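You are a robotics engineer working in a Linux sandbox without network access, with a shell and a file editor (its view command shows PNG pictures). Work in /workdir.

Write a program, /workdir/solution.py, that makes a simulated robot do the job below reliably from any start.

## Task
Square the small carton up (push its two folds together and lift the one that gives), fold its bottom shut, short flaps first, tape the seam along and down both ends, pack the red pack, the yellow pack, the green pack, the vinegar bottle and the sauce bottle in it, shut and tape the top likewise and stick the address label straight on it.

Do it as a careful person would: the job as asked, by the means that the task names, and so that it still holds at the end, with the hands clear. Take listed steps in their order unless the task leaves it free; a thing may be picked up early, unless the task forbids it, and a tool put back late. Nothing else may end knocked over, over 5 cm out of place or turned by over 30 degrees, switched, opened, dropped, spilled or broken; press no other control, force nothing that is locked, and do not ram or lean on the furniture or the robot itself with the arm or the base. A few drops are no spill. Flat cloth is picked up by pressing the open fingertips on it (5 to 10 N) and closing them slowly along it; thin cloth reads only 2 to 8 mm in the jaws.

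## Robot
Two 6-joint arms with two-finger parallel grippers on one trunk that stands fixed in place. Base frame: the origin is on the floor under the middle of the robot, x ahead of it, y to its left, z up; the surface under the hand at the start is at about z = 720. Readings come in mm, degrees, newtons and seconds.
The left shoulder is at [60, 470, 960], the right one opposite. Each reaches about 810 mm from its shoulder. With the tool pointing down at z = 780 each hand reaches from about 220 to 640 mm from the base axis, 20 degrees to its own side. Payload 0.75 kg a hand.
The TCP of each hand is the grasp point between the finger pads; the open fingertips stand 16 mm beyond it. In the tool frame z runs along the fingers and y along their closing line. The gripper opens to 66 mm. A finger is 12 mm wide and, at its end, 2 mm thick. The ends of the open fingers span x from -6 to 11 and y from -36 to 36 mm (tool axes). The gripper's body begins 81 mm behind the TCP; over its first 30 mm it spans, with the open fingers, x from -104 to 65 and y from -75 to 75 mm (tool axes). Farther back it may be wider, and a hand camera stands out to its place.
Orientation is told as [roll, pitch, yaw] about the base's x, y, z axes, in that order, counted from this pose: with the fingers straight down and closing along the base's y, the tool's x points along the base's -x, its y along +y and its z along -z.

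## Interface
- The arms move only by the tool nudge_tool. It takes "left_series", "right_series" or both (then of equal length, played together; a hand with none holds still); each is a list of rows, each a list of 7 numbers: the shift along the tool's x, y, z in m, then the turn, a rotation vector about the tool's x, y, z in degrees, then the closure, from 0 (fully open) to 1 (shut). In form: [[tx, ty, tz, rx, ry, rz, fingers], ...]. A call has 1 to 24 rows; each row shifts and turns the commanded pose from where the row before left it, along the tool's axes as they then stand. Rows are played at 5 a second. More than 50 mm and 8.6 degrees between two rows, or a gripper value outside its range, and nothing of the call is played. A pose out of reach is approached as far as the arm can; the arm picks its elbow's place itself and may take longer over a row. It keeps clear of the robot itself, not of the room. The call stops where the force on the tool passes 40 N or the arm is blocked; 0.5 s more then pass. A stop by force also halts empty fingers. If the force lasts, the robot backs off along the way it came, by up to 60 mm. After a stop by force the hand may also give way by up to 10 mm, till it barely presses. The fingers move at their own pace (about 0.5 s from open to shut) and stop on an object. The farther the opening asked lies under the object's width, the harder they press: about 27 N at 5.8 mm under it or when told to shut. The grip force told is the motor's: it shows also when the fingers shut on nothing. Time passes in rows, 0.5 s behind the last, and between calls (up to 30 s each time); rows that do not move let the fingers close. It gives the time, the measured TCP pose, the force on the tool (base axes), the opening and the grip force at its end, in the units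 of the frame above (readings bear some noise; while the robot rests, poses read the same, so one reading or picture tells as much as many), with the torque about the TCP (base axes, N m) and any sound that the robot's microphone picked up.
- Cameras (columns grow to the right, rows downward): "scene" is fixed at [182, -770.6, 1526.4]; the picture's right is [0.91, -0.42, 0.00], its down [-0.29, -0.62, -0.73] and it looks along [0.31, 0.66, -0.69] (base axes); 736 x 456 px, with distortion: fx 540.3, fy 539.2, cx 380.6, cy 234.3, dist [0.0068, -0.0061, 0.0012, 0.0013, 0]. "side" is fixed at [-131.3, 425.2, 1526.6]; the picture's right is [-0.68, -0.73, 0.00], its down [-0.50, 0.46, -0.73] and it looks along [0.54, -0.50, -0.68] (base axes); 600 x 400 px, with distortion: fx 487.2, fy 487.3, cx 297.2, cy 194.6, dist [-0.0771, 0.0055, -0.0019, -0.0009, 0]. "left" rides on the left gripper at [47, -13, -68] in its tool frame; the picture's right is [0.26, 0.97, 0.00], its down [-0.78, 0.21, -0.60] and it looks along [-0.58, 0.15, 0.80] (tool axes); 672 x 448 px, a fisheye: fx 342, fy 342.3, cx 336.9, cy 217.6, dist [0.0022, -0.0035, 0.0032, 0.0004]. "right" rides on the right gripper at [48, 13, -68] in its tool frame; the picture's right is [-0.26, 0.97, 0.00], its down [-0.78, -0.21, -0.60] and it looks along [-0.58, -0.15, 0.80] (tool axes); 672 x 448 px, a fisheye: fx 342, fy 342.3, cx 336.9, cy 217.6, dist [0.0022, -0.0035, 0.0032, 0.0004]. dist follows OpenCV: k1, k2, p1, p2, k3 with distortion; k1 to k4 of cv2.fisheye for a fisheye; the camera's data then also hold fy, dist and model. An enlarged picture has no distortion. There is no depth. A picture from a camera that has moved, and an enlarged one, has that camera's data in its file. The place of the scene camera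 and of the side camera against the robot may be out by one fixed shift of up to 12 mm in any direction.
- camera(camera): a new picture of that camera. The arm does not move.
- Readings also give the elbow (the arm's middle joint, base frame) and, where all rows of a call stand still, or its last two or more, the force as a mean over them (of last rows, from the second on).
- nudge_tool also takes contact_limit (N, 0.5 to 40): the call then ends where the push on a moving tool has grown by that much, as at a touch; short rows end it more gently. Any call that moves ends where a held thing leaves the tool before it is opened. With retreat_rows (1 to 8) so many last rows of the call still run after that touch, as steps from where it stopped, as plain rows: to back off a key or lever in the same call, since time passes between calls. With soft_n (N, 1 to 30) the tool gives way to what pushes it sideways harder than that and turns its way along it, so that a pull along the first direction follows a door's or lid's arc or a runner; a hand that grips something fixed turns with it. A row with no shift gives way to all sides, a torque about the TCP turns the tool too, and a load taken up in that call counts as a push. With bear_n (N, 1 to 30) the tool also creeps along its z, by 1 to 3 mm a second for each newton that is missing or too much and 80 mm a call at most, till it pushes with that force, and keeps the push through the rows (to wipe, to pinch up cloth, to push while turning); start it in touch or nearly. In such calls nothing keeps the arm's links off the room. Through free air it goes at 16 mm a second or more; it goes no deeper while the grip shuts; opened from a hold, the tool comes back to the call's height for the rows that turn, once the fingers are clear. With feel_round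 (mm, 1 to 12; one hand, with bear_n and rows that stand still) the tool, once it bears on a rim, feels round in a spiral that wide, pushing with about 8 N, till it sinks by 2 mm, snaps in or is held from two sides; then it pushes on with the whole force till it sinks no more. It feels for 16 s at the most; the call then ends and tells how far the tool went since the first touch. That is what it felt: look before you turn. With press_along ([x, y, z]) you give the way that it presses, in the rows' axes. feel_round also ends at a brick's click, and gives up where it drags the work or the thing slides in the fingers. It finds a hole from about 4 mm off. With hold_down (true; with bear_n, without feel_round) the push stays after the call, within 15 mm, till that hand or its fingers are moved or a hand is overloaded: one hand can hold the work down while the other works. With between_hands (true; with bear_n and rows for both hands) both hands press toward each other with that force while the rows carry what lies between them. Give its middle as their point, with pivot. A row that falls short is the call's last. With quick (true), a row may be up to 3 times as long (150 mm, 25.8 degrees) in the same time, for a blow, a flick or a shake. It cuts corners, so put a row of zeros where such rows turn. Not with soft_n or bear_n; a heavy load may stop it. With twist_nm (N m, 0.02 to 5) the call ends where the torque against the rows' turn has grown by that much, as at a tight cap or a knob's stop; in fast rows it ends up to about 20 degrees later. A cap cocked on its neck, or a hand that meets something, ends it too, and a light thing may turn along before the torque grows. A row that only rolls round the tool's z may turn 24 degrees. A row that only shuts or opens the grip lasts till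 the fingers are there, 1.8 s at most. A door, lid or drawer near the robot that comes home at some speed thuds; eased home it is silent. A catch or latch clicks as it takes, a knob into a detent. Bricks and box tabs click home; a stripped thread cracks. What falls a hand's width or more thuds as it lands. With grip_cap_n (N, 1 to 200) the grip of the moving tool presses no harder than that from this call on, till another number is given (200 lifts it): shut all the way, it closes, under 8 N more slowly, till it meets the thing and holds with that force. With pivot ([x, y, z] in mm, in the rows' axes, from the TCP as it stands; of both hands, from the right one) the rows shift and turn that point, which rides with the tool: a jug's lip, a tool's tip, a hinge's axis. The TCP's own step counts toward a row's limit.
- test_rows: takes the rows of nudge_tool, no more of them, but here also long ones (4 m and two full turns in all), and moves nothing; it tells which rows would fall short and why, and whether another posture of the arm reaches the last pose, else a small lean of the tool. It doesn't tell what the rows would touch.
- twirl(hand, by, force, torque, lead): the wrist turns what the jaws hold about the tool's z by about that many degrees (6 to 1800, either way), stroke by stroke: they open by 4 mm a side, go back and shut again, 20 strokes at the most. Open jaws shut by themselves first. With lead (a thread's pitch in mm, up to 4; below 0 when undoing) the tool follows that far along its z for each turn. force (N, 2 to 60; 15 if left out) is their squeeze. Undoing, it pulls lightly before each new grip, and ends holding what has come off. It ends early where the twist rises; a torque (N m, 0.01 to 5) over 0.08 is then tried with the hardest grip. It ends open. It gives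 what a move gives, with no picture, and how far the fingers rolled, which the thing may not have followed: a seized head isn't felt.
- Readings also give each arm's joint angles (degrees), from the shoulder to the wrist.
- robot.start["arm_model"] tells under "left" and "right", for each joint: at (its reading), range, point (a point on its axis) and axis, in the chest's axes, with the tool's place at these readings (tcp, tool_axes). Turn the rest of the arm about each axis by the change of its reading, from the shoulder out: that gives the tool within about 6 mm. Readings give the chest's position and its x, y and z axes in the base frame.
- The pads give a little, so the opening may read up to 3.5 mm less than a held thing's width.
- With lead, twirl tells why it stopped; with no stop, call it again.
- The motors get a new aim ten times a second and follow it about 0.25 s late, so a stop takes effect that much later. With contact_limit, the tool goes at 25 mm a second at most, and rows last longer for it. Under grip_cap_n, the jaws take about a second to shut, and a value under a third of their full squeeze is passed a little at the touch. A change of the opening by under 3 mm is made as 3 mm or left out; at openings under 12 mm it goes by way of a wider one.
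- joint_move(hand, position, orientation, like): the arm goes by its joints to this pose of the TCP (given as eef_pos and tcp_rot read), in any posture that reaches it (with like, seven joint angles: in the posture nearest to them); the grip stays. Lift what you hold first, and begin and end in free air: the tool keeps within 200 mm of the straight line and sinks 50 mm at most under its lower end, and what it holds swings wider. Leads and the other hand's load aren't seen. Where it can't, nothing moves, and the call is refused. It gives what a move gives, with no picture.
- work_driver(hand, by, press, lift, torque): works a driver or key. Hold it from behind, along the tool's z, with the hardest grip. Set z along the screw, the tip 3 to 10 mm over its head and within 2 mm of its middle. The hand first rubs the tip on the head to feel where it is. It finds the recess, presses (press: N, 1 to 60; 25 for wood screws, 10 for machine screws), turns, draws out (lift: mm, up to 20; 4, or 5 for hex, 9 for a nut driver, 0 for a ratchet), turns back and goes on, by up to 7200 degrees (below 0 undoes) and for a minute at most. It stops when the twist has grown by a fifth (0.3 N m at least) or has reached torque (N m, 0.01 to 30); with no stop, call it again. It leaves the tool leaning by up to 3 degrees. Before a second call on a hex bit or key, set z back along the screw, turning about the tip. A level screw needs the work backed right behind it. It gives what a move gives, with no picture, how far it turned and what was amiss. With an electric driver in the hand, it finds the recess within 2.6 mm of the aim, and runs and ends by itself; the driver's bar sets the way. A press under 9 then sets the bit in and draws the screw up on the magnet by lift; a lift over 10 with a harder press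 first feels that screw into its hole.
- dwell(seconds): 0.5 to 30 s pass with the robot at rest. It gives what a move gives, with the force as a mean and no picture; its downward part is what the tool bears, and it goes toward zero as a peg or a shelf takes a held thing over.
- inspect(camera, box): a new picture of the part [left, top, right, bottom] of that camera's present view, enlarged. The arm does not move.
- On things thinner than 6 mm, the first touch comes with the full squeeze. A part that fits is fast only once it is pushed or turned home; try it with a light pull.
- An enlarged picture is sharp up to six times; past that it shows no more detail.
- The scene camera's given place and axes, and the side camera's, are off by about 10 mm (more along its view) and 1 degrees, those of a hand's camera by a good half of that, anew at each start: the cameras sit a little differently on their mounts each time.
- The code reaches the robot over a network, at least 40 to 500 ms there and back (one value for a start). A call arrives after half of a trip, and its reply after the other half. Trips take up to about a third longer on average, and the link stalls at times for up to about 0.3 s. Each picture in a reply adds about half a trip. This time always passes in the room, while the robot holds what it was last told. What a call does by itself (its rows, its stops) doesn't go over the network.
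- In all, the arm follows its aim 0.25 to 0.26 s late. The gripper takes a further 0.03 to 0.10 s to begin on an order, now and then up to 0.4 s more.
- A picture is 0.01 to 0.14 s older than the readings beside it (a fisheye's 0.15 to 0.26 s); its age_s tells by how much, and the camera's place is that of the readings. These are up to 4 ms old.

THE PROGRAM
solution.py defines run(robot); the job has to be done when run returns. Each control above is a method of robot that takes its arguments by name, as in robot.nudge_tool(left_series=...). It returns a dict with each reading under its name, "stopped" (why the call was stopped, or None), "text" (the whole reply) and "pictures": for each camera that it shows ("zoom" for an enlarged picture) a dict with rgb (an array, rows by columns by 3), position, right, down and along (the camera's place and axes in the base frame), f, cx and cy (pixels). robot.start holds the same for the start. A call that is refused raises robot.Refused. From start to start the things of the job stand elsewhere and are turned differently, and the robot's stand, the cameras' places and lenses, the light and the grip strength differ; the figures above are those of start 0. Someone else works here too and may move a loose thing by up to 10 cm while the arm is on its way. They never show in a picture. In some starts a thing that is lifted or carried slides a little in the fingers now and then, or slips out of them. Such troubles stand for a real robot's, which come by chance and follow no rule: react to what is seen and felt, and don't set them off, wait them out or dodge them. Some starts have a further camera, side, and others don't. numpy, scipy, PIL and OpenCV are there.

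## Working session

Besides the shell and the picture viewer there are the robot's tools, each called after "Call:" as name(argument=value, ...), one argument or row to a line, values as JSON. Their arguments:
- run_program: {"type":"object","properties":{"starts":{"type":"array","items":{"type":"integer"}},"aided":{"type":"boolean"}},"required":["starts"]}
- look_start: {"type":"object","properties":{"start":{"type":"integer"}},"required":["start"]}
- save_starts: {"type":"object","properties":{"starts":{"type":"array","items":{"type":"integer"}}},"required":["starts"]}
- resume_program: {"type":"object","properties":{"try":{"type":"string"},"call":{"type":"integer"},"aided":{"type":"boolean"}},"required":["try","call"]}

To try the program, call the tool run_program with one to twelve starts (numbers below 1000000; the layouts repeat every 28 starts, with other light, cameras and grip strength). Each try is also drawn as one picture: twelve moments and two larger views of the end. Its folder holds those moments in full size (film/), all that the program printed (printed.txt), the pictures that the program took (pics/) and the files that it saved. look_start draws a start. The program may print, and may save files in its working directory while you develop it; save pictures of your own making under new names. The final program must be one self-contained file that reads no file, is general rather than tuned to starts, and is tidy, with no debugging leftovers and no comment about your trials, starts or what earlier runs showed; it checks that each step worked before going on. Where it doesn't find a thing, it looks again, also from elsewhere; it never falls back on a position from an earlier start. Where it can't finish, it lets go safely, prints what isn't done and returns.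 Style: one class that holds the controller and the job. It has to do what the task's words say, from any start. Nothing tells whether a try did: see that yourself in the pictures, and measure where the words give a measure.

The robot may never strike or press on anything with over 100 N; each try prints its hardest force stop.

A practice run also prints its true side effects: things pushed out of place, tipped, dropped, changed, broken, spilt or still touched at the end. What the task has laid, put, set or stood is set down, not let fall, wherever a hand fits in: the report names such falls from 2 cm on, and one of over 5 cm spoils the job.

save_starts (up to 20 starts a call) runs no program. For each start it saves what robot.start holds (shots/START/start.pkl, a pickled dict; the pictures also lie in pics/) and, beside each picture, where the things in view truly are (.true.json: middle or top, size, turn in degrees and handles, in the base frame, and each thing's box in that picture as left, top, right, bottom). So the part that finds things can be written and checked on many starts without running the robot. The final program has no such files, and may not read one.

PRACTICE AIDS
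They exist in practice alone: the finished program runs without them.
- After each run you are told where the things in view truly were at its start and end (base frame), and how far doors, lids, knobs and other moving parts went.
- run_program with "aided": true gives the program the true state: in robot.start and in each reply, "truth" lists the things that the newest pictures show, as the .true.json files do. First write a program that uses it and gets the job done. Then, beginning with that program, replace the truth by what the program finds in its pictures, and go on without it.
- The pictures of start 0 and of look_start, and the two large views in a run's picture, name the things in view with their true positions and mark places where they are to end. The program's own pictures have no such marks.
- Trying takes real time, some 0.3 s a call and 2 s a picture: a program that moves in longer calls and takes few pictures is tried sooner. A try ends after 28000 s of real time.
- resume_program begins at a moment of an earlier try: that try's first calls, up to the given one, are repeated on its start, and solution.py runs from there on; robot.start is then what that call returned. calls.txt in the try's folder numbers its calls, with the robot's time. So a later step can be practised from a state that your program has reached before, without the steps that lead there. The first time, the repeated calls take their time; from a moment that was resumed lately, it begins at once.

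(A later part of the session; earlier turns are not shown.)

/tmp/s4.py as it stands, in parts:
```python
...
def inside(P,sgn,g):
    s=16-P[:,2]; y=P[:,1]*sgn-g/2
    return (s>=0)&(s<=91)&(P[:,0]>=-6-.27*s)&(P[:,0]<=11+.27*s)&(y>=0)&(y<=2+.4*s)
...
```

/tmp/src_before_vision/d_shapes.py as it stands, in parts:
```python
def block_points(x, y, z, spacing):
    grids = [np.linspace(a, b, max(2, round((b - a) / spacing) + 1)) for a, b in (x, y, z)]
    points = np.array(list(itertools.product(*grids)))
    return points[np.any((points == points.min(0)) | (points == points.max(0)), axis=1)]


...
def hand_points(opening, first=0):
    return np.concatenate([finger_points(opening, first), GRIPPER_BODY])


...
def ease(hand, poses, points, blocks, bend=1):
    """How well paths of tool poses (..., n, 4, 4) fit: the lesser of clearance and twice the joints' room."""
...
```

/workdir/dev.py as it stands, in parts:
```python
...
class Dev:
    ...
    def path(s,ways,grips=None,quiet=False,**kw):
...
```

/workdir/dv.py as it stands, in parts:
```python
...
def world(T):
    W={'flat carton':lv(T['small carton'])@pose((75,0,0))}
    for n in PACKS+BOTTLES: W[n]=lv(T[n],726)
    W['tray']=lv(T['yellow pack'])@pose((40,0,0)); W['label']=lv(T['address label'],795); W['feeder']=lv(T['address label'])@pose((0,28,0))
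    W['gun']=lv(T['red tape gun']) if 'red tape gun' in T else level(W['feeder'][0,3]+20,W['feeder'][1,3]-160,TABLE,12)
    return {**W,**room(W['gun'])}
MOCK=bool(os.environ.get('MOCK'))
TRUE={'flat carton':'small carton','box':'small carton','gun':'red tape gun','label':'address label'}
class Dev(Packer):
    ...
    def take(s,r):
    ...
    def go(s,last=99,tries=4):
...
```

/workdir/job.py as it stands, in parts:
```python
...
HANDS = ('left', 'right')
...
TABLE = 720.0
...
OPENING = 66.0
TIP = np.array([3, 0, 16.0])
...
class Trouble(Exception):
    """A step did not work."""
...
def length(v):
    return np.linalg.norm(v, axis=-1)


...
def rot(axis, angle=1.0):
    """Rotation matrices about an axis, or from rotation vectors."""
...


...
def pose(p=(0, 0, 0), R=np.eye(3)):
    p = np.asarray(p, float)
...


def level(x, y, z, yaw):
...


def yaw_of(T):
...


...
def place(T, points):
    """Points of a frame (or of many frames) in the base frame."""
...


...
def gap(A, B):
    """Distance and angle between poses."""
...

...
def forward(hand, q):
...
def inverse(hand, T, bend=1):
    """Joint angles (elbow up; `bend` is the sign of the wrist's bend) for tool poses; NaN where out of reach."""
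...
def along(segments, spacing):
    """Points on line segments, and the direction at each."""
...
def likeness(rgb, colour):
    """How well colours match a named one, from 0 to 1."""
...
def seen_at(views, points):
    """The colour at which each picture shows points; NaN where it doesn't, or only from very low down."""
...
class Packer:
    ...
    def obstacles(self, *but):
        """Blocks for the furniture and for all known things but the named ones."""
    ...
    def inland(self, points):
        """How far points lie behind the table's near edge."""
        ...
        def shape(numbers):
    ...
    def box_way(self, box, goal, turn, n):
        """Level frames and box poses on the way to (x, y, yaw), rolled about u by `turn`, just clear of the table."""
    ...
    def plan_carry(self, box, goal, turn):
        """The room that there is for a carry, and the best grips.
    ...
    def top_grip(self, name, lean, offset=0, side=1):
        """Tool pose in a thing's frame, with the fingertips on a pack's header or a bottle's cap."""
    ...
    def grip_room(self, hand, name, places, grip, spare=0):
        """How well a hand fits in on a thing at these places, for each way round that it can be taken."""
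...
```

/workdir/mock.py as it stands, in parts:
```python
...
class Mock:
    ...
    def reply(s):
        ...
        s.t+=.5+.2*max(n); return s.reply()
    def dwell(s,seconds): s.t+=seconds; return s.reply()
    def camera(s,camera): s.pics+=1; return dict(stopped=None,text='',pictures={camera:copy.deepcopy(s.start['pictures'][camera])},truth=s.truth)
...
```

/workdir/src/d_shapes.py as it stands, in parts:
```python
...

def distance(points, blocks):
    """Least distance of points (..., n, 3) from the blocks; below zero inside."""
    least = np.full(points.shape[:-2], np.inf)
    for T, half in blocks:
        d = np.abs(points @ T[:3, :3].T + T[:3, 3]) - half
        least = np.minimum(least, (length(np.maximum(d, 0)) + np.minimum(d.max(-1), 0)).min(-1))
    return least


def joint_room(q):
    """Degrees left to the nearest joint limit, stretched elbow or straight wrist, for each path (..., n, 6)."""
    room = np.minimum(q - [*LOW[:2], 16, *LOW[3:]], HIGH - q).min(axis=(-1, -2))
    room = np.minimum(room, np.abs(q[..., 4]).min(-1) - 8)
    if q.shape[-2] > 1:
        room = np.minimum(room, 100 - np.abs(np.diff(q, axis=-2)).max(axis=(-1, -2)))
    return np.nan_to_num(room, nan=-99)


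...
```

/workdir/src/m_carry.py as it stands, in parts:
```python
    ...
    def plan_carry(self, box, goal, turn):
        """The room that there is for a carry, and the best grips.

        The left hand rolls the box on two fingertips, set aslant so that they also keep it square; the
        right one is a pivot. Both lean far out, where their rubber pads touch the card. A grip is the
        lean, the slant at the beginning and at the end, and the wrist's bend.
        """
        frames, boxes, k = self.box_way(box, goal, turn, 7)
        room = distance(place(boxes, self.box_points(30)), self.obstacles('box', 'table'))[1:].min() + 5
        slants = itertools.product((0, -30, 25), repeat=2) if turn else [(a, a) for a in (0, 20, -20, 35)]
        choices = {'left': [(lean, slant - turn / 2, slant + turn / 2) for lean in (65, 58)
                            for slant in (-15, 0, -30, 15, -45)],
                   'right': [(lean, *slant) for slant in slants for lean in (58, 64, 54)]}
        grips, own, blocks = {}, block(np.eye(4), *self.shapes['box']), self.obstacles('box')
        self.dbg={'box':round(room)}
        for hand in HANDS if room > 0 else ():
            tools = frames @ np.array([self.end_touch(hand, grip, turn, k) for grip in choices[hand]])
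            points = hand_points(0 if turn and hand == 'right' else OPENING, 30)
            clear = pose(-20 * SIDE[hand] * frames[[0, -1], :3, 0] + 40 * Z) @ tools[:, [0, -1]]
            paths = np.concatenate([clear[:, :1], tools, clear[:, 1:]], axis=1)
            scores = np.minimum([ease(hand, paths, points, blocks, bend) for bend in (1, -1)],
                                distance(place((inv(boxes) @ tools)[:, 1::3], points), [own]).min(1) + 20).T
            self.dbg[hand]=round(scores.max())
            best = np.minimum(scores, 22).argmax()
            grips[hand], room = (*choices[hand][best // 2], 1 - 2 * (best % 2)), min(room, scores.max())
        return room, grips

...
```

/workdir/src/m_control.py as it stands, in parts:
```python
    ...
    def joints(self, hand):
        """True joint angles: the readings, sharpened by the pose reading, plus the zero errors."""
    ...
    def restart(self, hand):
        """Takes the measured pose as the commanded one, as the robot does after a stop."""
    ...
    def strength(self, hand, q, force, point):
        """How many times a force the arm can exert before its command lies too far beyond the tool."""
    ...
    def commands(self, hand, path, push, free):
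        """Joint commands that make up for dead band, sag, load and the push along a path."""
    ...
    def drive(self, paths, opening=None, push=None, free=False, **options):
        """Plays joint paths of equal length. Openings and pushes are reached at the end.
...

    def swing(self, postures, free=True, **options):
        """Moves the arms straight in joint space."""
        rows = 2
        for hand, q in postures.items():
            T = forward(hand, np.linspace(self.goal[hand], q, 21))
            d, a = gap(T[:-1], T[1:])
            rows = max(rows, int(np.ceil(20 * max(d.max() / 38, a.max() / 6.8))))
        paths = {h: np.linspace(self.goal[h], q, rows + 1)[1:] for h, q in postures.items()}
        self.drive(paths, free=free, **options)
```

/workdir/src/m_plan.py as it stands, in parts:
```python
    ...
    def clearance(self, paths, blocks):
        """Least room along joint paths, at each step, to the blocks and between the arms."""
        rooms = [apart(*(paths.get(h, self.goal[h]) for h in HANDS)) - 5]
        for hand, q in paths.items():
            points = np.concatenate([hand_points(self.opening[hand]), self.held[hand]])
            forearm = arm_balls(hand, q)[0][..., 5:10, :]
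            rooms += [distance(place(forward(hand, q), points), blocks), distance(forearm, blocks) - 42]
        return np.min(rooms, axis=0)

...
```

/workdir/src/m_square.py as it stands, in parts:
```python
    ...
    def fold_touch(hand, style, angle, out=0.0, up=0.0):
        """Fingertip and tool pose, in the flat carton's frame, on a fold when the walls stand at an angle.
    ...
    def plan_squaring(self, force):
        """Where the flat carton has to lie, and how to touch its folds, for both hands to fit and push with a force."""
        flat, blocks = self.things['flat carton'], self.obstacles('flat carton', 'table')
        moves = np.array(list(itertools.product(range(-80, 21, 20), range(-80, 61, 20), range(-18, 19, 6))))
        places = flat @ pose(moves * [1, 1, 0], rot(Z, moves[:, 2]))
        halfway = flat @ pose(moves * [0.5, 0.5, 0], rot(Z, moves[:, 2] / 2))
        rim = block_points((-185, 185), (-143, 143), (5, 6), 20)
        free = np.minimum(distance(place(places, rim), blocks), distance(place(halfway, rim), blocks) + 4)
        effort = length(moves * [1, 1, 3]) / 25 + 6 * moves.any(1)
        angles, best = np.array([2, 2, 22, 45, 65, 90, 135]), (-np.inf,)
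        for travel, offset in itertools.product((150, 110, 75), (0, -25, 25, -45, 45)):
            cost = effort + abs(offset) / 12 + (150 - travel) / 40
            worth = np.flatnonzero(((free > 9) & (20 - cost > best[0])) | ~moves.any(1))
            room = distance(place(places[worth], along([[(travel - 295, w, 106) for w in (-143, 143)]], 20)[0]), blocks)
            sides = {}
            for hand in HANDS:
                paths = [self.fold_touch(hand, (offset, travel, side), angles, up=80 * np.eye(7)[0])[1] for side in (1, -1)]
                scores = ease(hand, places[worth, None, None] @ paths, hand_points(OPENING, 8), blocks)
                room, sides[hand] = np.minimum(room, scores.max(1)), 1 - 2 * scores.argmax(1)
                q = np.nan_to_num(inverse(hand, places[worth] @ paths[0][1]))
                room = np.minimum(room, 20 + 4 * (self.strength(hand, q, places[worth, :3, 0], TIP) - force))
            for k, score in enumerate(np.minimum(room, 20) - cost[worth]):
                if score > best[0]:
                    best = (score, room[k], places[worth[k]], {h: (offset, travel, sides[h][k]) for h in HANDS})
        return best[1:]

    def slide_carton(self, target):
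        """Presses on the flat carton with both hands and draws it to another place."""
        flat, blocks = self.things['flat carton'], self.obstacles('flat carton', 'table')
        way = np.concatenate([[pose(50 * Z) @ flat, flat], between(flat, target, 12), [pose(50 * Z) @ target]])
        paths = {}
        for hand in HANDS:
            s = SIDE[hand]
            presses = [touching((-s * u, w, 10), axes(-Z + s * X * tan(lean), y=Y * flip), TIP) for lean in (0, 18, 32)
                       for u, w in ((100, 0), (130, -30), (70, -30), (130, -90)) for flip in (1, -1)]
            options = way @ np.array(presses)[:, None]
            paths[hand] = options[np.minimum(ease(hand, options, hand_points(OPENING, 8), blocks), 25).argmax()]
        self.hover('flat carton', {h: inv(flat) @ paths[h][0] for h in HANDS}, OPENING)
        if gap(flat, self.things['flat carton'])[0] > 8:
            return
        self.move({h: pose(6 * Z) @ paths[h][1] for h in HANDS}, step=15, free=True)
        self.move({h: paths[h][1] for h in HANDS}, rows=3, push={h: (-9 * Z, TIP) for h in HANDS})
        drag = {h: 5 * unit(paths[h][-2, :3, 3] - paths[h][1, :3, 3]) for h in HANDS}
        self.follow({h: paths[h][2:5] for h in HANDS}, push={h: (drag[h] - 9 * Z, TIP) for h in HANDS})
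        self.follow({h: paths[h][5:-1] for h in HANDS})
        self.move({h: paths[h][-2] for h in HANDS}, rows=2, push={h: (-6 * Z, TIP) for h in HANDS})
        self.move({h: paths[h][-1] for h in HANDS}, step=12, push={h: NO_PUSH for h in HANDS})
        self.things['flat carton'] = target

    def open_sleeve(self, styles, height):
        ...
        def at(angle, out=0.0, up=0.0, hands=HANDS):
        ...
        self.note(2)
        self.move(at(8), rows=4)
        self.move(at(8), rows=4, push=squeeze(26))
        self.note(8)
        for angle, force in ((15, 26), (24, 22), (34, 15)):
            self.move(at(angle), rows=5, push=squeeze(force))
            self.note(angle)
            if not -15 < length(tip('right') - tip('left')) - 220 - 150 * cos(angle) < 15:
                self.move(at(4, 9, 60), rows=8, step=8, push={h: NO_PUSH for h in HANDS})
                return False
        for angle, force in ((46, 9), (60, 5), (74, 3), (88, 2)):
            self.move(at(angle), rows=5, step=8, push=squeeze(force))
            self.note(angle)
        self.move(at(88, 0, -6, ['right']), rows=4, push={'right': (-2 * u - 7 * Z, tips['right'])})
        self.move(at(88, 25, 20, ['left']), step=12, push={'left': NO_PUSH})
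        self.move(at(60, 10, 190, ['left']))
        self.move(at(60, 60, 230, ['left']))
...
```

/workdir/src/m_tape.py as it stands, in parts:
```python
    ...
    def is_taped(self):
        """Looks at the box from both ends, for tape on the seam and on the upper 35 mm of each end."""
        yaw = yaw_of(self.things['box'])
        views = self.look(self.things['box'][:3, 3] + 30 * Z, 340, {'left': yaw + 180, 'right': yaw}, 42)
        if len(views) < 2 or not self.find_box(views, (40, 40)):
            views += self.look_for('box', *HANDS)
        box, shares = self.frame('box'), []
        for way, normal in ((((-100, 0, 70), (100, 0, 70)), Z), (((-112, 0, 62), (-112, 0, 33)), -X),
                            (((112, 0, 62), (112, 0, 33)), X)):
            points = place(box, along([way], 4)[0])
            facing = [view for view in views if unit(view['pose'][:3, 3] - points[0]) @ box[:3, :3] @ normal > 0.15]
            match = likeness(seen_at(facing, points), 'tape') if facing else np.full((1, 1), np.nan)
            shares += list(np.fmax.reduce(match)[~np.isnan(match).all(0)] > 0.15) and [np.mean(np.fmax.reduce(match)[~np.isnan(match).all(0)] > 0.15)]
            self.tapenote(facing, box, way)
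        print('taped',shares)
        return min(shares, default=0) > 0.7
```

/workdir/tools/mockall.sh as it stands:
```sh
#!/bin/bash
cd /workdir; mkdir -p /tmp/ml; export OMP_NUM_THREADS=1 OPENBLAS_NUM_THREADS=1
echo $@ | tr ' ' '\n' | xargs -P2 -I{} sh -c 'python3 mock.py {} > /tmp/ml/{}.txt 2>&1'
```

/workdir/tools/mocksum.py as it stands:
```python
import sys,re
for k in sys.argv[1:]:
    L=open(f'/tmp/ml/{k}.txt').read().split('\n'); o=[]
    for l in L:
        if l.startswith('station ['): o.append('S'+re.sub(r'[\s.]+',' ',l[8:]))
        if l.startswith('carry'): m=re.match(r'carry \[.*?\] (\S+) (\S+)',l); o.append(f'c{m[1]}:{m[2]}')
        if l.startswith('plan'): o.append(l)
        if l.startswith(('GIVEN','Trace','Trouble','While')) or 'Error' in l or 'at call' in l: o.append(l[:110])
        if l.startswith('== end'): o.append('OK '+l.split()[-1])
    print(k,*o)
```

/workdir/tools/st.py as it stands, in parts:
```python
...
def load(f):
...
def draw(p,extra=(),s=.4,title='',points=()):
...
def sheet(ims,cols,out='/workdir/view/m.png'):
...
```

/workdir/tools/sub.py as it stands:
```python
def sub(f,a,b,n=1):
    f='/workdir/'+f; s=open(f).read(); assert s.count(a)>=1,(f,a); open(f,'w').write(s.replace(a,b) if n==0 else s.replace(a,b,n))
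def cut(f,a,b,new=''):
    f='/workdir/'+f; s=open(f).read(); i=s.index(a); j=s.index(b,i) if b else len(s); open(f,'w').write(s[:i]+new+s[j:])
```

```bash
cd /workdir; python3 - <<'E'
import sys; sys.path.insert(0,'tools')
from sub import *
cut('src/d_shapes.py',"def distance(","def joint_room",'''def outside(points, T, half):
    d = np.abs(points @ T[:3, :3].T + T[:3, 3]) - half
    return length(np.maximum(d, 0)) + np.minimum(d.max(-1), 0)


def distance(points, blocks):
    """Least distance of points (..., n, 3) from the blocks, up to 60; below zero inside."""
    least, middle = np.full(points.shape[:-2], 60.0), points.mean(-2)
    radius = length(points - middle[..., None, :]).max(-1)
    for each in blocks:
        close = outside(middle, *each) - radius < least
        least[close] = np.minimum(least[close], outside(points[close], *each).min(-1))
    return least


''')
cut('src/m_square.py',"        moves = np.array(list(itertools.product(range(-80, 21","    def slide_carton",'''        moves = np.array(list(itertools.product(range(-80, 51, 10), range(-80, 61, 20), range(-24, 25, 6))))
        places = flat @ pose(moves * [1, 1, 0], rot(Z, moves[:, 2]))
        halfway = flat @ pose(moves * [0.5, 0.5, 0], rot(Z, moves[:, 2] / 2))
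        rim = block_points((-185, 185), (-143, 143), (5, 6), 20)
        free = np.minimum(distance(place(places, rim), blocks), distance(place(halfway, rim), blocks) + 6)
        effort = length(moves * [1, 1, 3]) / 25 + 6 * moves.any(1)
        angles, out, up = np.array([(2, 8, 80), (2, 8, 0), (22, 0, 0), (46, 0, 0), (65, 0, 0), (90, 0, 0), (135, 0, 0)]).T
        best = (-np.inf,)
        for travel, offset in itertools.product((150, 110), (0, -25, 25, -45, 45)):
            cost = effort + abs(offset) / 12 + (150 - travel) / 40
            worth = np.flatnonzero(((free > 8) & (20 - cost > best[0])) | ~moves.any(1))
            room = distance(place(places[worth], along([[(travel - 295, w, 106) for w in (-143, 143)]], 20)[0]), blocks)
            sides = {}
            for hand in HANDS:
                tips, paths = zip(*[self.fold_touch(hand, (offset, travel, side), angles, out, up) for side in (1, -1)])
                scores = ease(hand, places[worth, None, None] @ paths, hand_points(OPENING, 8), blocks)
                room, sides[hand] = np.minimum(room, scores.max(1)), 1 - 2 * scores.argmax(1)
                q = np.nan_to_num(inverse(hand, places[worth] @ paths[0][1]))
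                room = np.minimum(room, 20 + 4 * (self.strength(hand, q, places[worth, :3, 0], TIP) - force))
                room = np.minimum(room, self.inland(place(places[worth] @ paths[0][1], tips[0])))
            for k, score in enumerate(np.minimum(room, 20) + 3 * np.minimum(room - 2, 0) - cost[worth]):
                if score > best[0]:
                    best = (score, room[k], places[worth[k]], {h: (offset, travel, int(sides[h][k])) for h in HANDS})
        return best[1:]

''')
s=open('src/m_square.py').read().replace("2, 9, ","2, 8, ").replace("at(4, 9, 60)","at(4, 8, 60)"); open('src/m_square.py','w').write(s)
cut('src/m_control.py','    def swing(',None,'''    def swing(self, postures, opening=None):
        """Moves the arms straight in joint space, through free air."""
        rows = 2
        for hand, q in postures.items():
            k, before = np.linspace(0, 1, 41), {h: self.goal[h] for h in postures}
            straight = np.flatnonzero(np.abs(before[hand][4] + k * (q[4] - before[hand][4]) - self.zero[hand][4]) < 11)
            if len(straight) and np.abs(q - before[hand]).max() > 0.1:
                first, last = k[max(straight[0] - 2, 0)], k[min(straight[-1] + 2, 40)]
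                if first:
                    self.swing({h: a + first * (postures[h] - a) for h, a in before.items()})
                self.leap(hand, before[hand] + last * (q - before[hand]))
                return self.swing(postures, opening)
            T = forward(hand, np.linspace(before[hand], q, 21))
            d, a = gap(T[:-1], T[1:])
            rows = max(rows, int(np.ceil(20 * max(d.max() / 38, a.max() / 6.8))))
        self.drive({h: np.linspace(self.goal[h], q, rows + 1)[1:] for h, q in postures.items()}, opening, free=True)

    def leap(self, hand, q):
        """Moves an arm by its joints: where the wrist is straight, a pose does not tell them where to go."""
        command = self.commands(hand, q[None], self.push[hand], True)[0]
        T = forward(hand, command)
        angles = Rotation.from_matrix(T[:3, :3] * [-1, 1, -1]).as_euler('xyz', degrees=True)
        self.take(self.robot.joint_move(hand=hand, position=T[:3, 3].tolist(), orientation=angles.tolist(),
                                        like=np.insert(command, 2, 0).tolist()))
        self.aim[hand] = T
        print('   leap',hand,self.robot.n,q,self.joints(hand)-q)
        if self.reply['stopped']:
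            self.restart(hand)
            raise Trouble(f"a move ended early ({self.reply['stopped']})")
''')
sub('src/m_tape.py',"""            match = likeness(seen_at(facing, points), 'tape') if facing else np.full((1, 1), np.nan)
            shares += list(np.fmax.reduce(match)[~np.isnan(match).all(0)] > 0.15) and [np.mean(np.fmax.reduce(match)[~np.isnan(match).all(0)] > 0.15)]
""","""            match = np.fmax.reduce(likeness(seen_at(facing, points), 'tape')) if facing else np.zeros(0)
            shares.append((np.sum(match > 0.15) + 0.1) / (np.sum(match >= 0) + 0.1))
""")
sub('src/m_tape.py',"min(shares, default=0)","min(shares)")
sub('src/m_tape.py',"print('taped',shares)","print('taped',np.array(shares))")
sub('src/m_carry.py',"1 - 2 * (best % 2))","1 - 2 * int(best % 2))")
sub('mock.py',"    def dwell(","""    def joint_move(s,hand,position,orientation,like):
        s.aim[hand]=pose(position,Rotation.from_euler('xyz',orientation,degrees=True).as_matrix()*[-1,1,-1]); s.t+=2; return s.reply()
    def dwell(""")
E
grep -n "swing(" src/*.py dv.py | cut -c1-140; tools/sol <<'E'
@guard
def run(robot): Dev(robot).go(tries=1)
E
time tools/mockall.sh 8 13; python3 tools/mocksum.py 8 13 | cut -c1-600; grep -c leap /tmp/ml/13.txt; grep '^==' runs/100_start5/log.txt | tail -1
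```

```text
src/m_control.py:144:    def swing(self, postures, opening=None):
src/m_control.py:153:                    self.swing({h: a + first * (postures[h] - a) for h, a in before.items()})
src/m_control.py:155:                return self.swing(postures, opening)
src/m_job.py:7:            self.swing(dict(zip(HANDS, np.array(postures, float))))
src/m_plan.py:80:            self.swing(stop, opening=opening if stop is stops[-1] else None)
dv.py:65:            s.swing({h:np.array(q,float) for h,q in zip(HANDS,SURVEY[-1])}); s.things=world(s.robot.T)
8 plan 0 [ 382.9 -195. ] -97 {'left': (-25, 150, -1), 'right': (-25, 150, -1)}    at call 16 in look_for < square_up GIVEN UP squaring the carton up the flat carton is not to be seen
13 plan 22 [394.7 -25. ] -91 {'left': (-45, 150, -1), 'right': (-45, 150, 1)}    at call 32 in look_for < square_up GIVEN UP squaring the carton up the box is not to be seen
0
== 5 turning the carton upright call 299 t 525 cpu 65
real	0m2.124s
user	0m3.378s
sys	0m0.429s
```

```bash
cd /workdir; python3 - <<'E'
import sys; sys.path.insert(0,'tools')
from sub import *
sub('src/d_shapes.py','def distance(points, blocks):','def distance(points, blocks, most=60.0):')
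sub('src/d_shapes.py','from the blocks, up to 60; below','from the blocks, if under `most`; below')
sub('src/d_shapes.py','np.full(points.shape[:-2], 60.0)','np.full(points.shape[:-2], most)')
sub('src/m_plan.py','distance(forearm, blocks) - 42','distance(forearm, blocks, 100.0) - 42')
E
tools/sol <<'E'
@guard
def run(robot): Dev(robot).go(tries=1)
E
time tools/mockall.sh 8 13; python3 tools/mocksum.py 8 13 | cut -c1-600; grep -c leap /tmp/ml/13.txt
tools/sol <<'E'
@guard
def run(robot): Dev(robot,'/workdir/runs/100_start5/s5.pkl').go(last=6,tries=1)
E
```

```text
8 plan 0 [ 382.9 -195. ] -97 {'left': (-25, 150, -1), 'right': (-25, 150, -1)} plan 0 [ 382.9 -195. ] -97 {'left': (-25, 150, -1), 'right': (-25, 150, -1)} S[ 340 -160 -45 ] 27 c-90:18 S[ 355 -160 -41 ] 26 c-90:5 c-90:1    at call 318 in carry < roll_box < stand_box < <lambda> GIVEN UP turning the carton upright there is no room to turn the carton
13 plan 22 [394.7 -25. ] -91 {'left': (-45, 150, -1), 'right': (-45, 150, 1)} S[ 340 -100 -41 ] 31 c-90:28 S[370 -55 -36 ] 28 c-90:7 c-90:7    at call 335 in plan_relay < pack < <lambda> GIVEN UP packing the red pack there is no room to hand the red pack over
6
real	0m9.379s
user	0m17.488s
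sys	0m0.656s
```

Call:
resume_program(
  try="100_start5",
  call=299,
  aided=true,
)

```text
start 5: the program ran to its end; ended at 635 s after 62 calls; force stops 0; side effects: none; picture: runs/101_start5/film.png
truly, at the start (base frame, mm): small carton middle [375.0, -38.0, 722.0], turned -95.0 degrees; red pack middle [297.0, 286.0, 782.0], turned -91.0 degrees; small carton inside top [314.0, -32.0, 798.0], turned -95.0 degrees; yellow pack middle [372.0, 289.0, 782.0], turned -88.0 degrees; green pack middle [447.0, 291.0, 782.0], turned -85.0 degrees; vinegar bottle middle [330.0, 192.0, 772.0], turned -88.0 degrees; sauce bottle middle [420.0, 195.0, 772.0], turned -88.0 degrees; address label middle [337.0, -377.0, 795.0], turned -80.0 degrees; small carton left wall middle [379.0, -3.0, 728.0], turned to 2.0 degrees (shut 90.0, open 0.0); small carton left bottom flap middle [277.0, 7.0, 728.0], turned to 0.0 degrees (shut 90.0, open 0.0); small carton front bottom flap middle [270.0, -28.0, 722.0], turned to 0.0 degrees (shut 90.0, open 0.0); small carton back wall middle [362.0, -187.0, 731.0], turned to 178.0 degrees (shut 90.0, open 0.0); small carton left top flap middle [481.0, -12.0, 728.0], turned to 0.0 degrees (shut 90.0, open 0.0); small carton front top flap middle [481.0, -48.0, 722.0], turned to 0.0 degrees (shut 90.0, open 0.0); small carton back bottom flap middle [256.0, -177.0, 731.0], turned to 0.0 degrees (shut 90.0, open 0.0); small carton back top flap middle [468.0, -197.0, 731.0], turned to 0.0 degrees (shut 90.0, open 0.0)
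truly, at the end (base frame, mm): small carton middle [417.0, -74.0, 790.0], turned -40.0 degrees; red pack middle [297.0, 286.0, 782.0], turned -91.0 degrees; small carton inside top [367.0, -133.0, 728.0], turned -40.0 degrees; yellow pack middle [372.0, 289.0, 782.0], turned -88.0 degrees; green pack middle [447.0, 291.0, 782.0], turned -85.0 degrees; vinegar bottle middle [330.0, 192.0, 772.0], turned -88.0 degrees; sauce bottle middle [420.0, 195.0, 772.0], turned -88.0 degrees; address label middle [337.0, -377.0, 795.0], turned -80.0 degrees; small carton back top flap middle [319.0, -192.0, 896.0], turned to 0.6 degrees (shut 90.0, open 0.0); small carton right top flap middle [453.0, -206.0, 892.0], turned to 0.0 degrees (shut 90.0, open 0.0); small carton front top flap middle [416.0, -75.0, 896.0], turned to 1.4 degrees (shut 90.0, open 0.0); small carton left top flap middle [282.0, -61.0, 892.0], turned to 0.0 degrees (shut 90.0, open 0.0); small carton right wall middle [453.0, -206.0, 790.0], turned to 89.4 degrees (shut 90.0, open 0.0); small carton back wall middle [319.0, -193.0, 790.0], turned to 90.6 degrees (shut 90.0, open 0.0); label feeder middle [363.0, -372.0, 757.0], turned -80.0 degrees; small carton left wall middle [282.0, -61.0, 790.0], turned to 89.4 degrees (shut 90.0, open 0.0)
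truly, parts that move: small carton left wall turns from 90 (shut) to 0 (open) degrees: 2 at the start, 2 to 135 on the way, 89.4 at the end; small carton left bottom flap turns from 90 (shut) to 0 (open) degrees: 0 at the start, 0 to 98.6 on the way, 89.8 at the end; small carton front bottom flap turns from 90 (shut) to 0 (open) degrees: 0 at the start, 0 to 90.3 on the way, 90.1 at the end; small carton back wall turns from 90 (shut) to 0 (open) degrees: 178 at the start, 45 to 178 on the way, 90.6 at the end; small carton left top flap turns from 90 (shut) to 0 (open) degrees: 0 at the start, 0 to 0 on the way, 0 at the end; small carton front top flap turns from 90 (shut) to 0 (open) degrees: 0 at the start, -1.5 to 1.5 on the way, 1.4 at the end; small carton back bottom flap turns from 90 (shut) to 0 (open) degrees: 0 at the start, 0 to 90.3 on the way, 90.2 at the end; small carton back top flap turns from 90 (shut) to 0 (open) degrees: 0 at the start, -1 to 4.1 on the way, 0.6 at the end
```

```bash
cd /workdir; cat runs/101_start5/log.txt | cut -c1-150 | grep -v 'saw box'
```

```text
== 5 turning the carton upright call 299 t 525 cpu 1
station [ 370. -130.  -41.] 29
carry [390.6 -77.6 -50. ] -90 9 {'left': (65, 45.0, -45.0, -1), 'right': (58, 0, 25, 1)}
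   leap left 301 [ 86.5  14.9  92.9  57.8 -16.7 -56. ] [ 0.1 -0.1 -0.3  0.3  0.3 -0.5]
      313 squeezed l e[ 0.9  0.8 -4.7] F[-19  -3  -4] r e[3.6 1.3 0.9] F[17 -2  3] | bbf:90 fbf:90 lbf:90 lw:90 rbf:90 rw:90 c[284, -166, 864] -42 90
      314 lifted l e[ 2.6 -4.1 -1. ] F[-15  -1   2] r e[4.5 1.8 2.7] F[15  1  4] | bbf:90 fbf:90 lbf:90 lw:90 rbf:90 rw:90 c[285, -165, 882] -43 91
      315 2 l e[2.2 4.9 2.3] F[-8 -3 -3] r e[ 3.9 -2.  -0.4] F[12 -5  0] | bbf:90 fbf:90 lbf:90 lw:90 rbf:90 rw:90 c[299, -154, 933] -45 112
      316 8 l e[2.3 4.6 1.9] F[-8 -1 -3] r e[ 3.8 -1.   1.6] F[11 -6  0] | bbf:90 fbf:90 lbf:90 lw:90 rbf:90 rw:90 c[322, -136, 956] -46 135
      317 14 l e[0.5 4.8 3.6] F[-10   1   1] r e[ 2.2 -2.   0.5] F[11 -6  0] | bbf:90 fbf:90 lbf:90 lw:90 rbf:90 rw:90 c[351, -112, 946] -49 157
      318 20 l e[ 0.2  3.8 -2.2] F[-17   0   1] r e[1.6 0.2 1.1] F[12 -6  2] | bbf:90 fbf:90 lbf:90 lw:90 rbf:90 rw:90 c[387, -84, 903] -51 178
      319 down l e[-0.4  5.   0.7] F[-16   1   2] r e[1.  0.4 2.3] F[11 -6  2] | bbf:90 fbf:90 lbf:90 lw:90 rbf:90 rw:90 c[387, -84, 883] -51 177
   leap left 325 [ 44.6  19.6 105.    5.7  14.1  37.4] [-0.3  0.2 -0.4  1.   0.4 -1.3]
carry [ 370. -130.  -41.] -90 10 {'left': (58, 0.0, -90.0, -1), 'right': (54, 0, 25, 1)}
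   leap left 331 [ 71.3  11.6 116.7  74.9 -16.2 -58.7] [ 0.   0.1 -0.1  0.2  0.  -0.1]
      343 squeezed l e[ 0.6  1.6 -3.1] F[-17   2  -1] r e[ 2.3 -0.7  1.3] F[17 -3 -5] | fbf:90 ftf:2 lbf:90 lw:90 rbf:90 rw:90 c[391, -84, 876] -51 18
      344 lifted l e[-0.4 -4.4 -2.5] F[-13  -6   1] r e[ 0.9 -0.7  2.9] F[15 -3 -1] | fbf:90 ftf:2 lbf:90 lw:90 rbf:90 rw:90 c[388, -83, 893] -51 178
      345 2 l e[-1.5  0.4 -5.6] F[-8 -1 -5] r e[-0.7  0.3  3.1] F[14  1 -3] | fbf:90 ftf:2 lbf:90 lw:90 rbf:90 rw:90 c[403, -75, 910] -47 157
      346 8 l e[-1.7 -3.7 -3.1] F[-13   0   0] r e[-0.7  0.1  5.8] F[11 -5  2] | fbf:90 ftf:2 lbf:90 lw:90 rbf:90 rw:90 c[412, -72, 903] -44 135
      347 14 l e[-3.2 -3.9 -1.8] F[-16   0   1] r e[-2.   2.2  5.3] F[12 -1  1] | fbf:90 ftf:1 lbf:90 lw:90 rbf:90 rw:89 c[416, -69, 870] -42 113
      348 20 l e[-2.6  0.5 -0.4] F[-17   1   3] r e[-0.8 -0.2  4.6] F[10 -4  1] | fbf:90 ftf:1 lbf:90 lw:90 rbf:90 rw:89 c[415, -76, 817] -42 91
      349 down l e[-1.3 -0.2  1.1] F[-14   1   3] r e[0.5 1.8 5.1] F[11 -2  1] | fbf:90 ftf:1 lbf:90 lw:90 rbf:90 rw:89 c[416, -76, 796] -41 90
   leap left 355 [ 50.2  -2.7 112.8  -2.4  14.6  75.2] [-0.  -0.  -0.2  1.5  0.1 -1.3]
== end call 361 t 634 cpu 13
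```

```bash
cd /workdir; python3 - <<'E'
import sys; sys.path.insert(0,'tools')
from sub import *
sub('dv.py',"MOCK=bool(","""def world_of(k,T):
    import glob
    F=[f for f in sorted(glob.glob('/workdir/runs/1*_start*/s1.pkl')+glob.glob('/workdir/runs/093_start*/s1.pkl')) if int(f.split('start')[1].split('/')[0])%28==k]
    if F: return pickle.load(open(F[-1],'rb'))['things']
    W=world(T); x=pickle.load(open('/workdir/rooms_raw.pkl','rb'))[k]['far side'][0,3]+5; y=W['gun'][1,3]
    if k==16: x=300
    W['gun']=level(x+215-.115*y,y,TABLE,12); W['far side']=level(x,0,TABLE,6.5); W['card']=W['card top']=level(x+400-.115*(y+245),y+245,TABLE,6); return W
MOCK=bool(""")
sub('dv.py',"s.things=world(s.robot.T)","s.things=world_of(s.robot.r.k,s.robot.T)")
sub('mock.py',"s.t=0;","s.k=start; s.t=0;")
sub('tools/mocksum.py',"if l.startswith('plan'): o.append(l)","if l.startswith('plan'): o.append('P'+l.split()[1])\n        if 'relay' in l and 'at call' not in l: o.append('r')")
sub('tools/mocksum.py',"o.append(l[:110])","o.append(l[:110].replace('GIVEN UP ','').strip()) if 'at call' not in l else 0")
E
tools/sol <<'E'
@guard
def run(robot): Dev(robot).go(tries=1)
E
time tools/mockall.sh $(seq 0 27); python3 tools/mocksum.py $(seq 0 27) | cut -c1-220
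```

```text
0 P23 P23 S[370 -85 -41 ] 24 c-90:19 S[ 385 -160 -41 ] 28 c-90:18 c-90:18 r r r r r OK 15
1 P20 P20 S[ 340 -100 -41 ] 31 c-90:23 c0:33 S[370 -55 -36 ] 28 c-90:7 c-90:7 packing the red pack there is no room to hand the red pack over
2 P25 P25 S[370 -85 -41 ] 21 c-90:27 S[ 385 -145 -41 ] 27 c-90:27 c-90:22 r r r r r OK 12
3 P20 P20 S[ 340 -100 -41 ] 31 c-90:22 c0:32 S[ 370 -145 -41 ] 30 c-90:8 c-90:10 r r r r r OK 16
4 P18 P18 S[ 340 -100 -41 ] 31 c-90:21 c0:33 S[ 370 -130 -41 ] 29 c-90:8 c-90:10 r r r r r OK 19
5 P7 P7 S[ 340 -100 -41 ] 31 c-90:12 S[ 370 -130 -41 ] 29 c-90:8 c-90:10 r r r r r OK 23
6 P27 P27 S[355 -85 -41 ] 29 c-90:31 S[ 370 -145 -41 ] 30 c-90:19 c-90:21 r r r r r OK 16
7 P21 P21 S[ 340 -100 -41 ] 31 c0:26 c-90:18 S[ 370 -130 -41 ] 29 c-90:8 c-90:10 r r r r r OK 16
8 P3 P3 S[ 340 -160 -45 ] 27 c-90:13 S[ 370 -160 -41 ] 29 c-90:8 c-90:3 r r r r OK 13
9 P26 P26 S[ 340 -100 -41 ] 31 c-90:18 c0:33 S[370 -55 -36 ] 28 c-90:7 c-90:7 packing the red pack there is no room to hand the red pack over
10 P19 P19 S[355 -85 -41 ] 29 c-90:12 c0:38 S[ 370 -130 -41 ] 29 c-90:16 c-90:20 r r r r r OK 15
11 P16 P16 S[385 -85 -41 ] 21 c-90:31 S[ 400 -145 -41 ] 24 c-90:26 c-90:22 r r r r r OK 11
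12 P20 P20 S[ 340 -100 -41 ] 31 c0:24 c-90:17 S[ 370 -145 -41 ] 30 c-90:7 c-90:16 r r r r r OK 13
13 P22 S[355 -85 -41 ] 29 c-90:28 S[370 -55 -36 ] 28 c-90:16 c-90:7 packing the red pack there is no room to hand the red pack over
14 P26 P26 S[ 340 -100 -41 ] 31 c-90:15 c0:33 S[370 -55 -36 ] 28 c-90:7 c-90:7 packing the red pack there is no room to hand the red pack over
15 P19 P19 S[ 340 -100 -41 ] 31 c-90:13 S[ 370 -145 -41 ] 30 c-90:8 c-90:10 r r r r r OK 15
16 P21 P21 S[400 -85 -41 ] 16 c-90:14 S[ 415 -130 -41 ] 20 c90:27 c90:17 packing the red pack there is no room to hand the red pack over
17 P20 P20 S[385 -85 -41 ] 18 c-90:14 S[385 -55 -36 ] 21 c-90:2 c-90:-4 turning the carton upright there is no room to turn the carton
18 P25 P25 S[370 -85 -41 ] 23 c-90:28 S[ 385 -160 -41 ] 28 c-90:31 c-90:21 r r r r r OK 12
19 P26 P26 S[ 340 -100 -41 ] 31 c-90:19 c0:32 S[ 370 -130 -41 ] 29 c-90:8 c-90:10 r r r r r OK 15
20 P19 P19 S[355 -85 -41 ] 29 c-90:17 S[ 370 -145 -41 ] 30 c-90:19 c-90:21 r r r r r OK 13
21 P23 P23 S[370 -85 -41 ] 26 c-90:20 S[ 400 -160 -41 ] 23 c-90:18 c-90:10 r r r r r OK 11
22 P23 P23 S[370 -85 -41 ] 23 c-90:15 S[ 385 -160 -41 ] 28 c-90:12 c-90:18 r r r r r OK 12
23 P17 P17 S[355 -85 -41 ] 29 c-90:28 S[ 370 -160 -41 ] 29 c-90:20 c-90:10 packing the red pack there is no room to hand the red pack over
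24 P19 P19 S[ 340 -100 -41 ] 31 c-90:19 c0:33 S[370 -55 -36 ] 28 c-90:7 c-90:7 packing the red pack there is no room to hand the red pack over
25 P30 S[340 -85 -41 ] 25 c-90:13 S[370 -55 -36 ] 28 c-90:7 c-90:7 packing the red pack there is no room to hand the red pack over
26 P24 S[ 340 -100 -41 ] 31 c-90:19 S[ 370 -145 -41 ] 30 c-90:7 c-90:16 r r r r r OK 10
27 P20 P20 S[415 -85 -41 ] 10 c-90:42 c0:29 folding the bottom a place is out of reach
real	2m54.212s
user	5m30.882s
sys	0m9.633s
```

```bash
cd /workdir; cat > /tmp/t.py <<'E'
import sys; sys.path.insert(0,'/workdir/tools')
from st import *
for k,goal in((3,(370,-145,-41)),(8,(370,-160,-41)),(17,(385,-130,-41))):
    p=load(f'/tmp/mock/{k}/s5.pkl'); box=p.things['box']; print(k,box[:3,3],yaw_of(box)); R=[]
    for x,y,yaw in itertools.product((340,370,400,430),(-60,-100,-140,-180),(-35,-50,-65,-80)):
        for t in (90,-90):
            stop=np.array([x,y,yaw],float); a=p.plan_carry(box,stop,t)[0]; da=p.dbg
            if a<0: continue
            b=p.plan_carry(p.box_way(box,stop,t,2)[1][-1],goal,t)[0]; R.append((min(a,b),t,stop,da,p.dbg))
    for r in sorted(R,key=lambda r:-r[0])[:4]: print('  ',round(r[0]),*r[1:])
for k in (16,23):
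    self=load(f'/tmp/mock/{k}/s6.pkl'); name='red pack'; print(k,self.things[name][:3,3],[round(self.grip_room('left', name, self.things[name], self.top_grip(name, lean, 0, side), 10)[0].max()) for lean in(0,15,30,45) for side in(1,-1)])
    spots = np.array([level(x, y, TABLE, yaw) for x in range(230, 540, 20) for y in range(-80, 130, 20) for yaw in range(0, 180, 30)])
    size = np.array(self.shapes[name][0]) / 2
    feet = place(spots, block_points((-size[0], size[0]), (-size[1], size[1]), (8, 9), 18))
    free = np.minimum(distance(feet, self.obstacles(name, 'table')) - 8, self.inland(feet).min(1) - 15); spots=spots[free>0]
    r=self.grip_room('right', name, spots, self.top_grip(name, *STOWAGE[name][3:]), 20)[0].max(1); print(len(spots),np.sort(r)[-5:],spots[r.argmax()][:2,3])
sheet([draw(load(f'/tmp/mock/{k}/sx.pkl'),title=str(k),s=.3) for k in(16,17,23,27)],4)
E
python3 /tmp/t.py
```

```text
3 [ 340. -100.  864.] -40.99999999999999
   21 -90 [430. -60. -80.] {'box': 21, 'left': 27, 'right': 42} {'box': 46, 'left': 24, 'right': 25}
   21 -90 [ 430. -100.  -80.] {'box': 21, 'left': 23, 'right': 29} {'box': 46, 'left': 21, 'right': 25}
   21 -90 [ 430. -140.  -80.] {'box': 21, 'left': 23, 'right': 27} {'box': 46, 'left': 21, 'right': 25}
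   17 -90 [ 430. -140.  -50.] {'box': 22, 'left': 20, 'right': 28} {'box': 24, 'left': 17, 'right': 25}
8 [ 340. -160.  864.] -45.00000000000001
   3 -90 [ 430. -180.  -65.] {'box': 20, 'left': 4, 'right': 33} {'box': 39, 'left': 3, 'right': 11}
   2 -90 [ 430. -180.  -80.] {'box': 21, 'left': 17, 'right': 35} {'box': 39, 'left': 2, 'right': 11}
   0 -90 [ 370. -180.  -80.] {'box': 1, 'left': 0, 'right': 31} {'box': 13, 'left': 3, 'right': 11}
   -1 -90 [ 400. -180.  -80.] {'box': 11, 'left': 12, 'right': 32} {'box': 27, 'left': -1, 'right': 11}
17 [385. -85. 864.] -40.99999999999999
   5 -90 [370. -60. -65.] {'box': 20, 'left': 31, 'right': 26} {'box': 5, 'left': 23, 'right': 14}
   5 -90 [400. -60. -65.] {'box': 28, 'left': 21, 'right': 27} {'box': 5, 'left': 26, 'right': 14}
   5 -90 [430. -60. -65.] {'box': 25, 'left': 16, 'right': 29} {'box': 5, 'left': 25, 'right': 14}
   5 -90 [370. -60. -80.] {'box': 20, 'left': 16, 'right': 25} {'box': 5, 'left': 33, 'right': 14}
16 [458. 444. 726.] [29, 29, 28, 29, 26, 27, 22, 24]
400 [-198.  -198.  -198.  -198.    -7.2] [350.  20.]
23 [561. 103. 726.] [-198, -198, -198, -198, -198, -198, 19, 19]
313 [23.  23.5 26.9 27.7 27.7] [310.  40.]
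```

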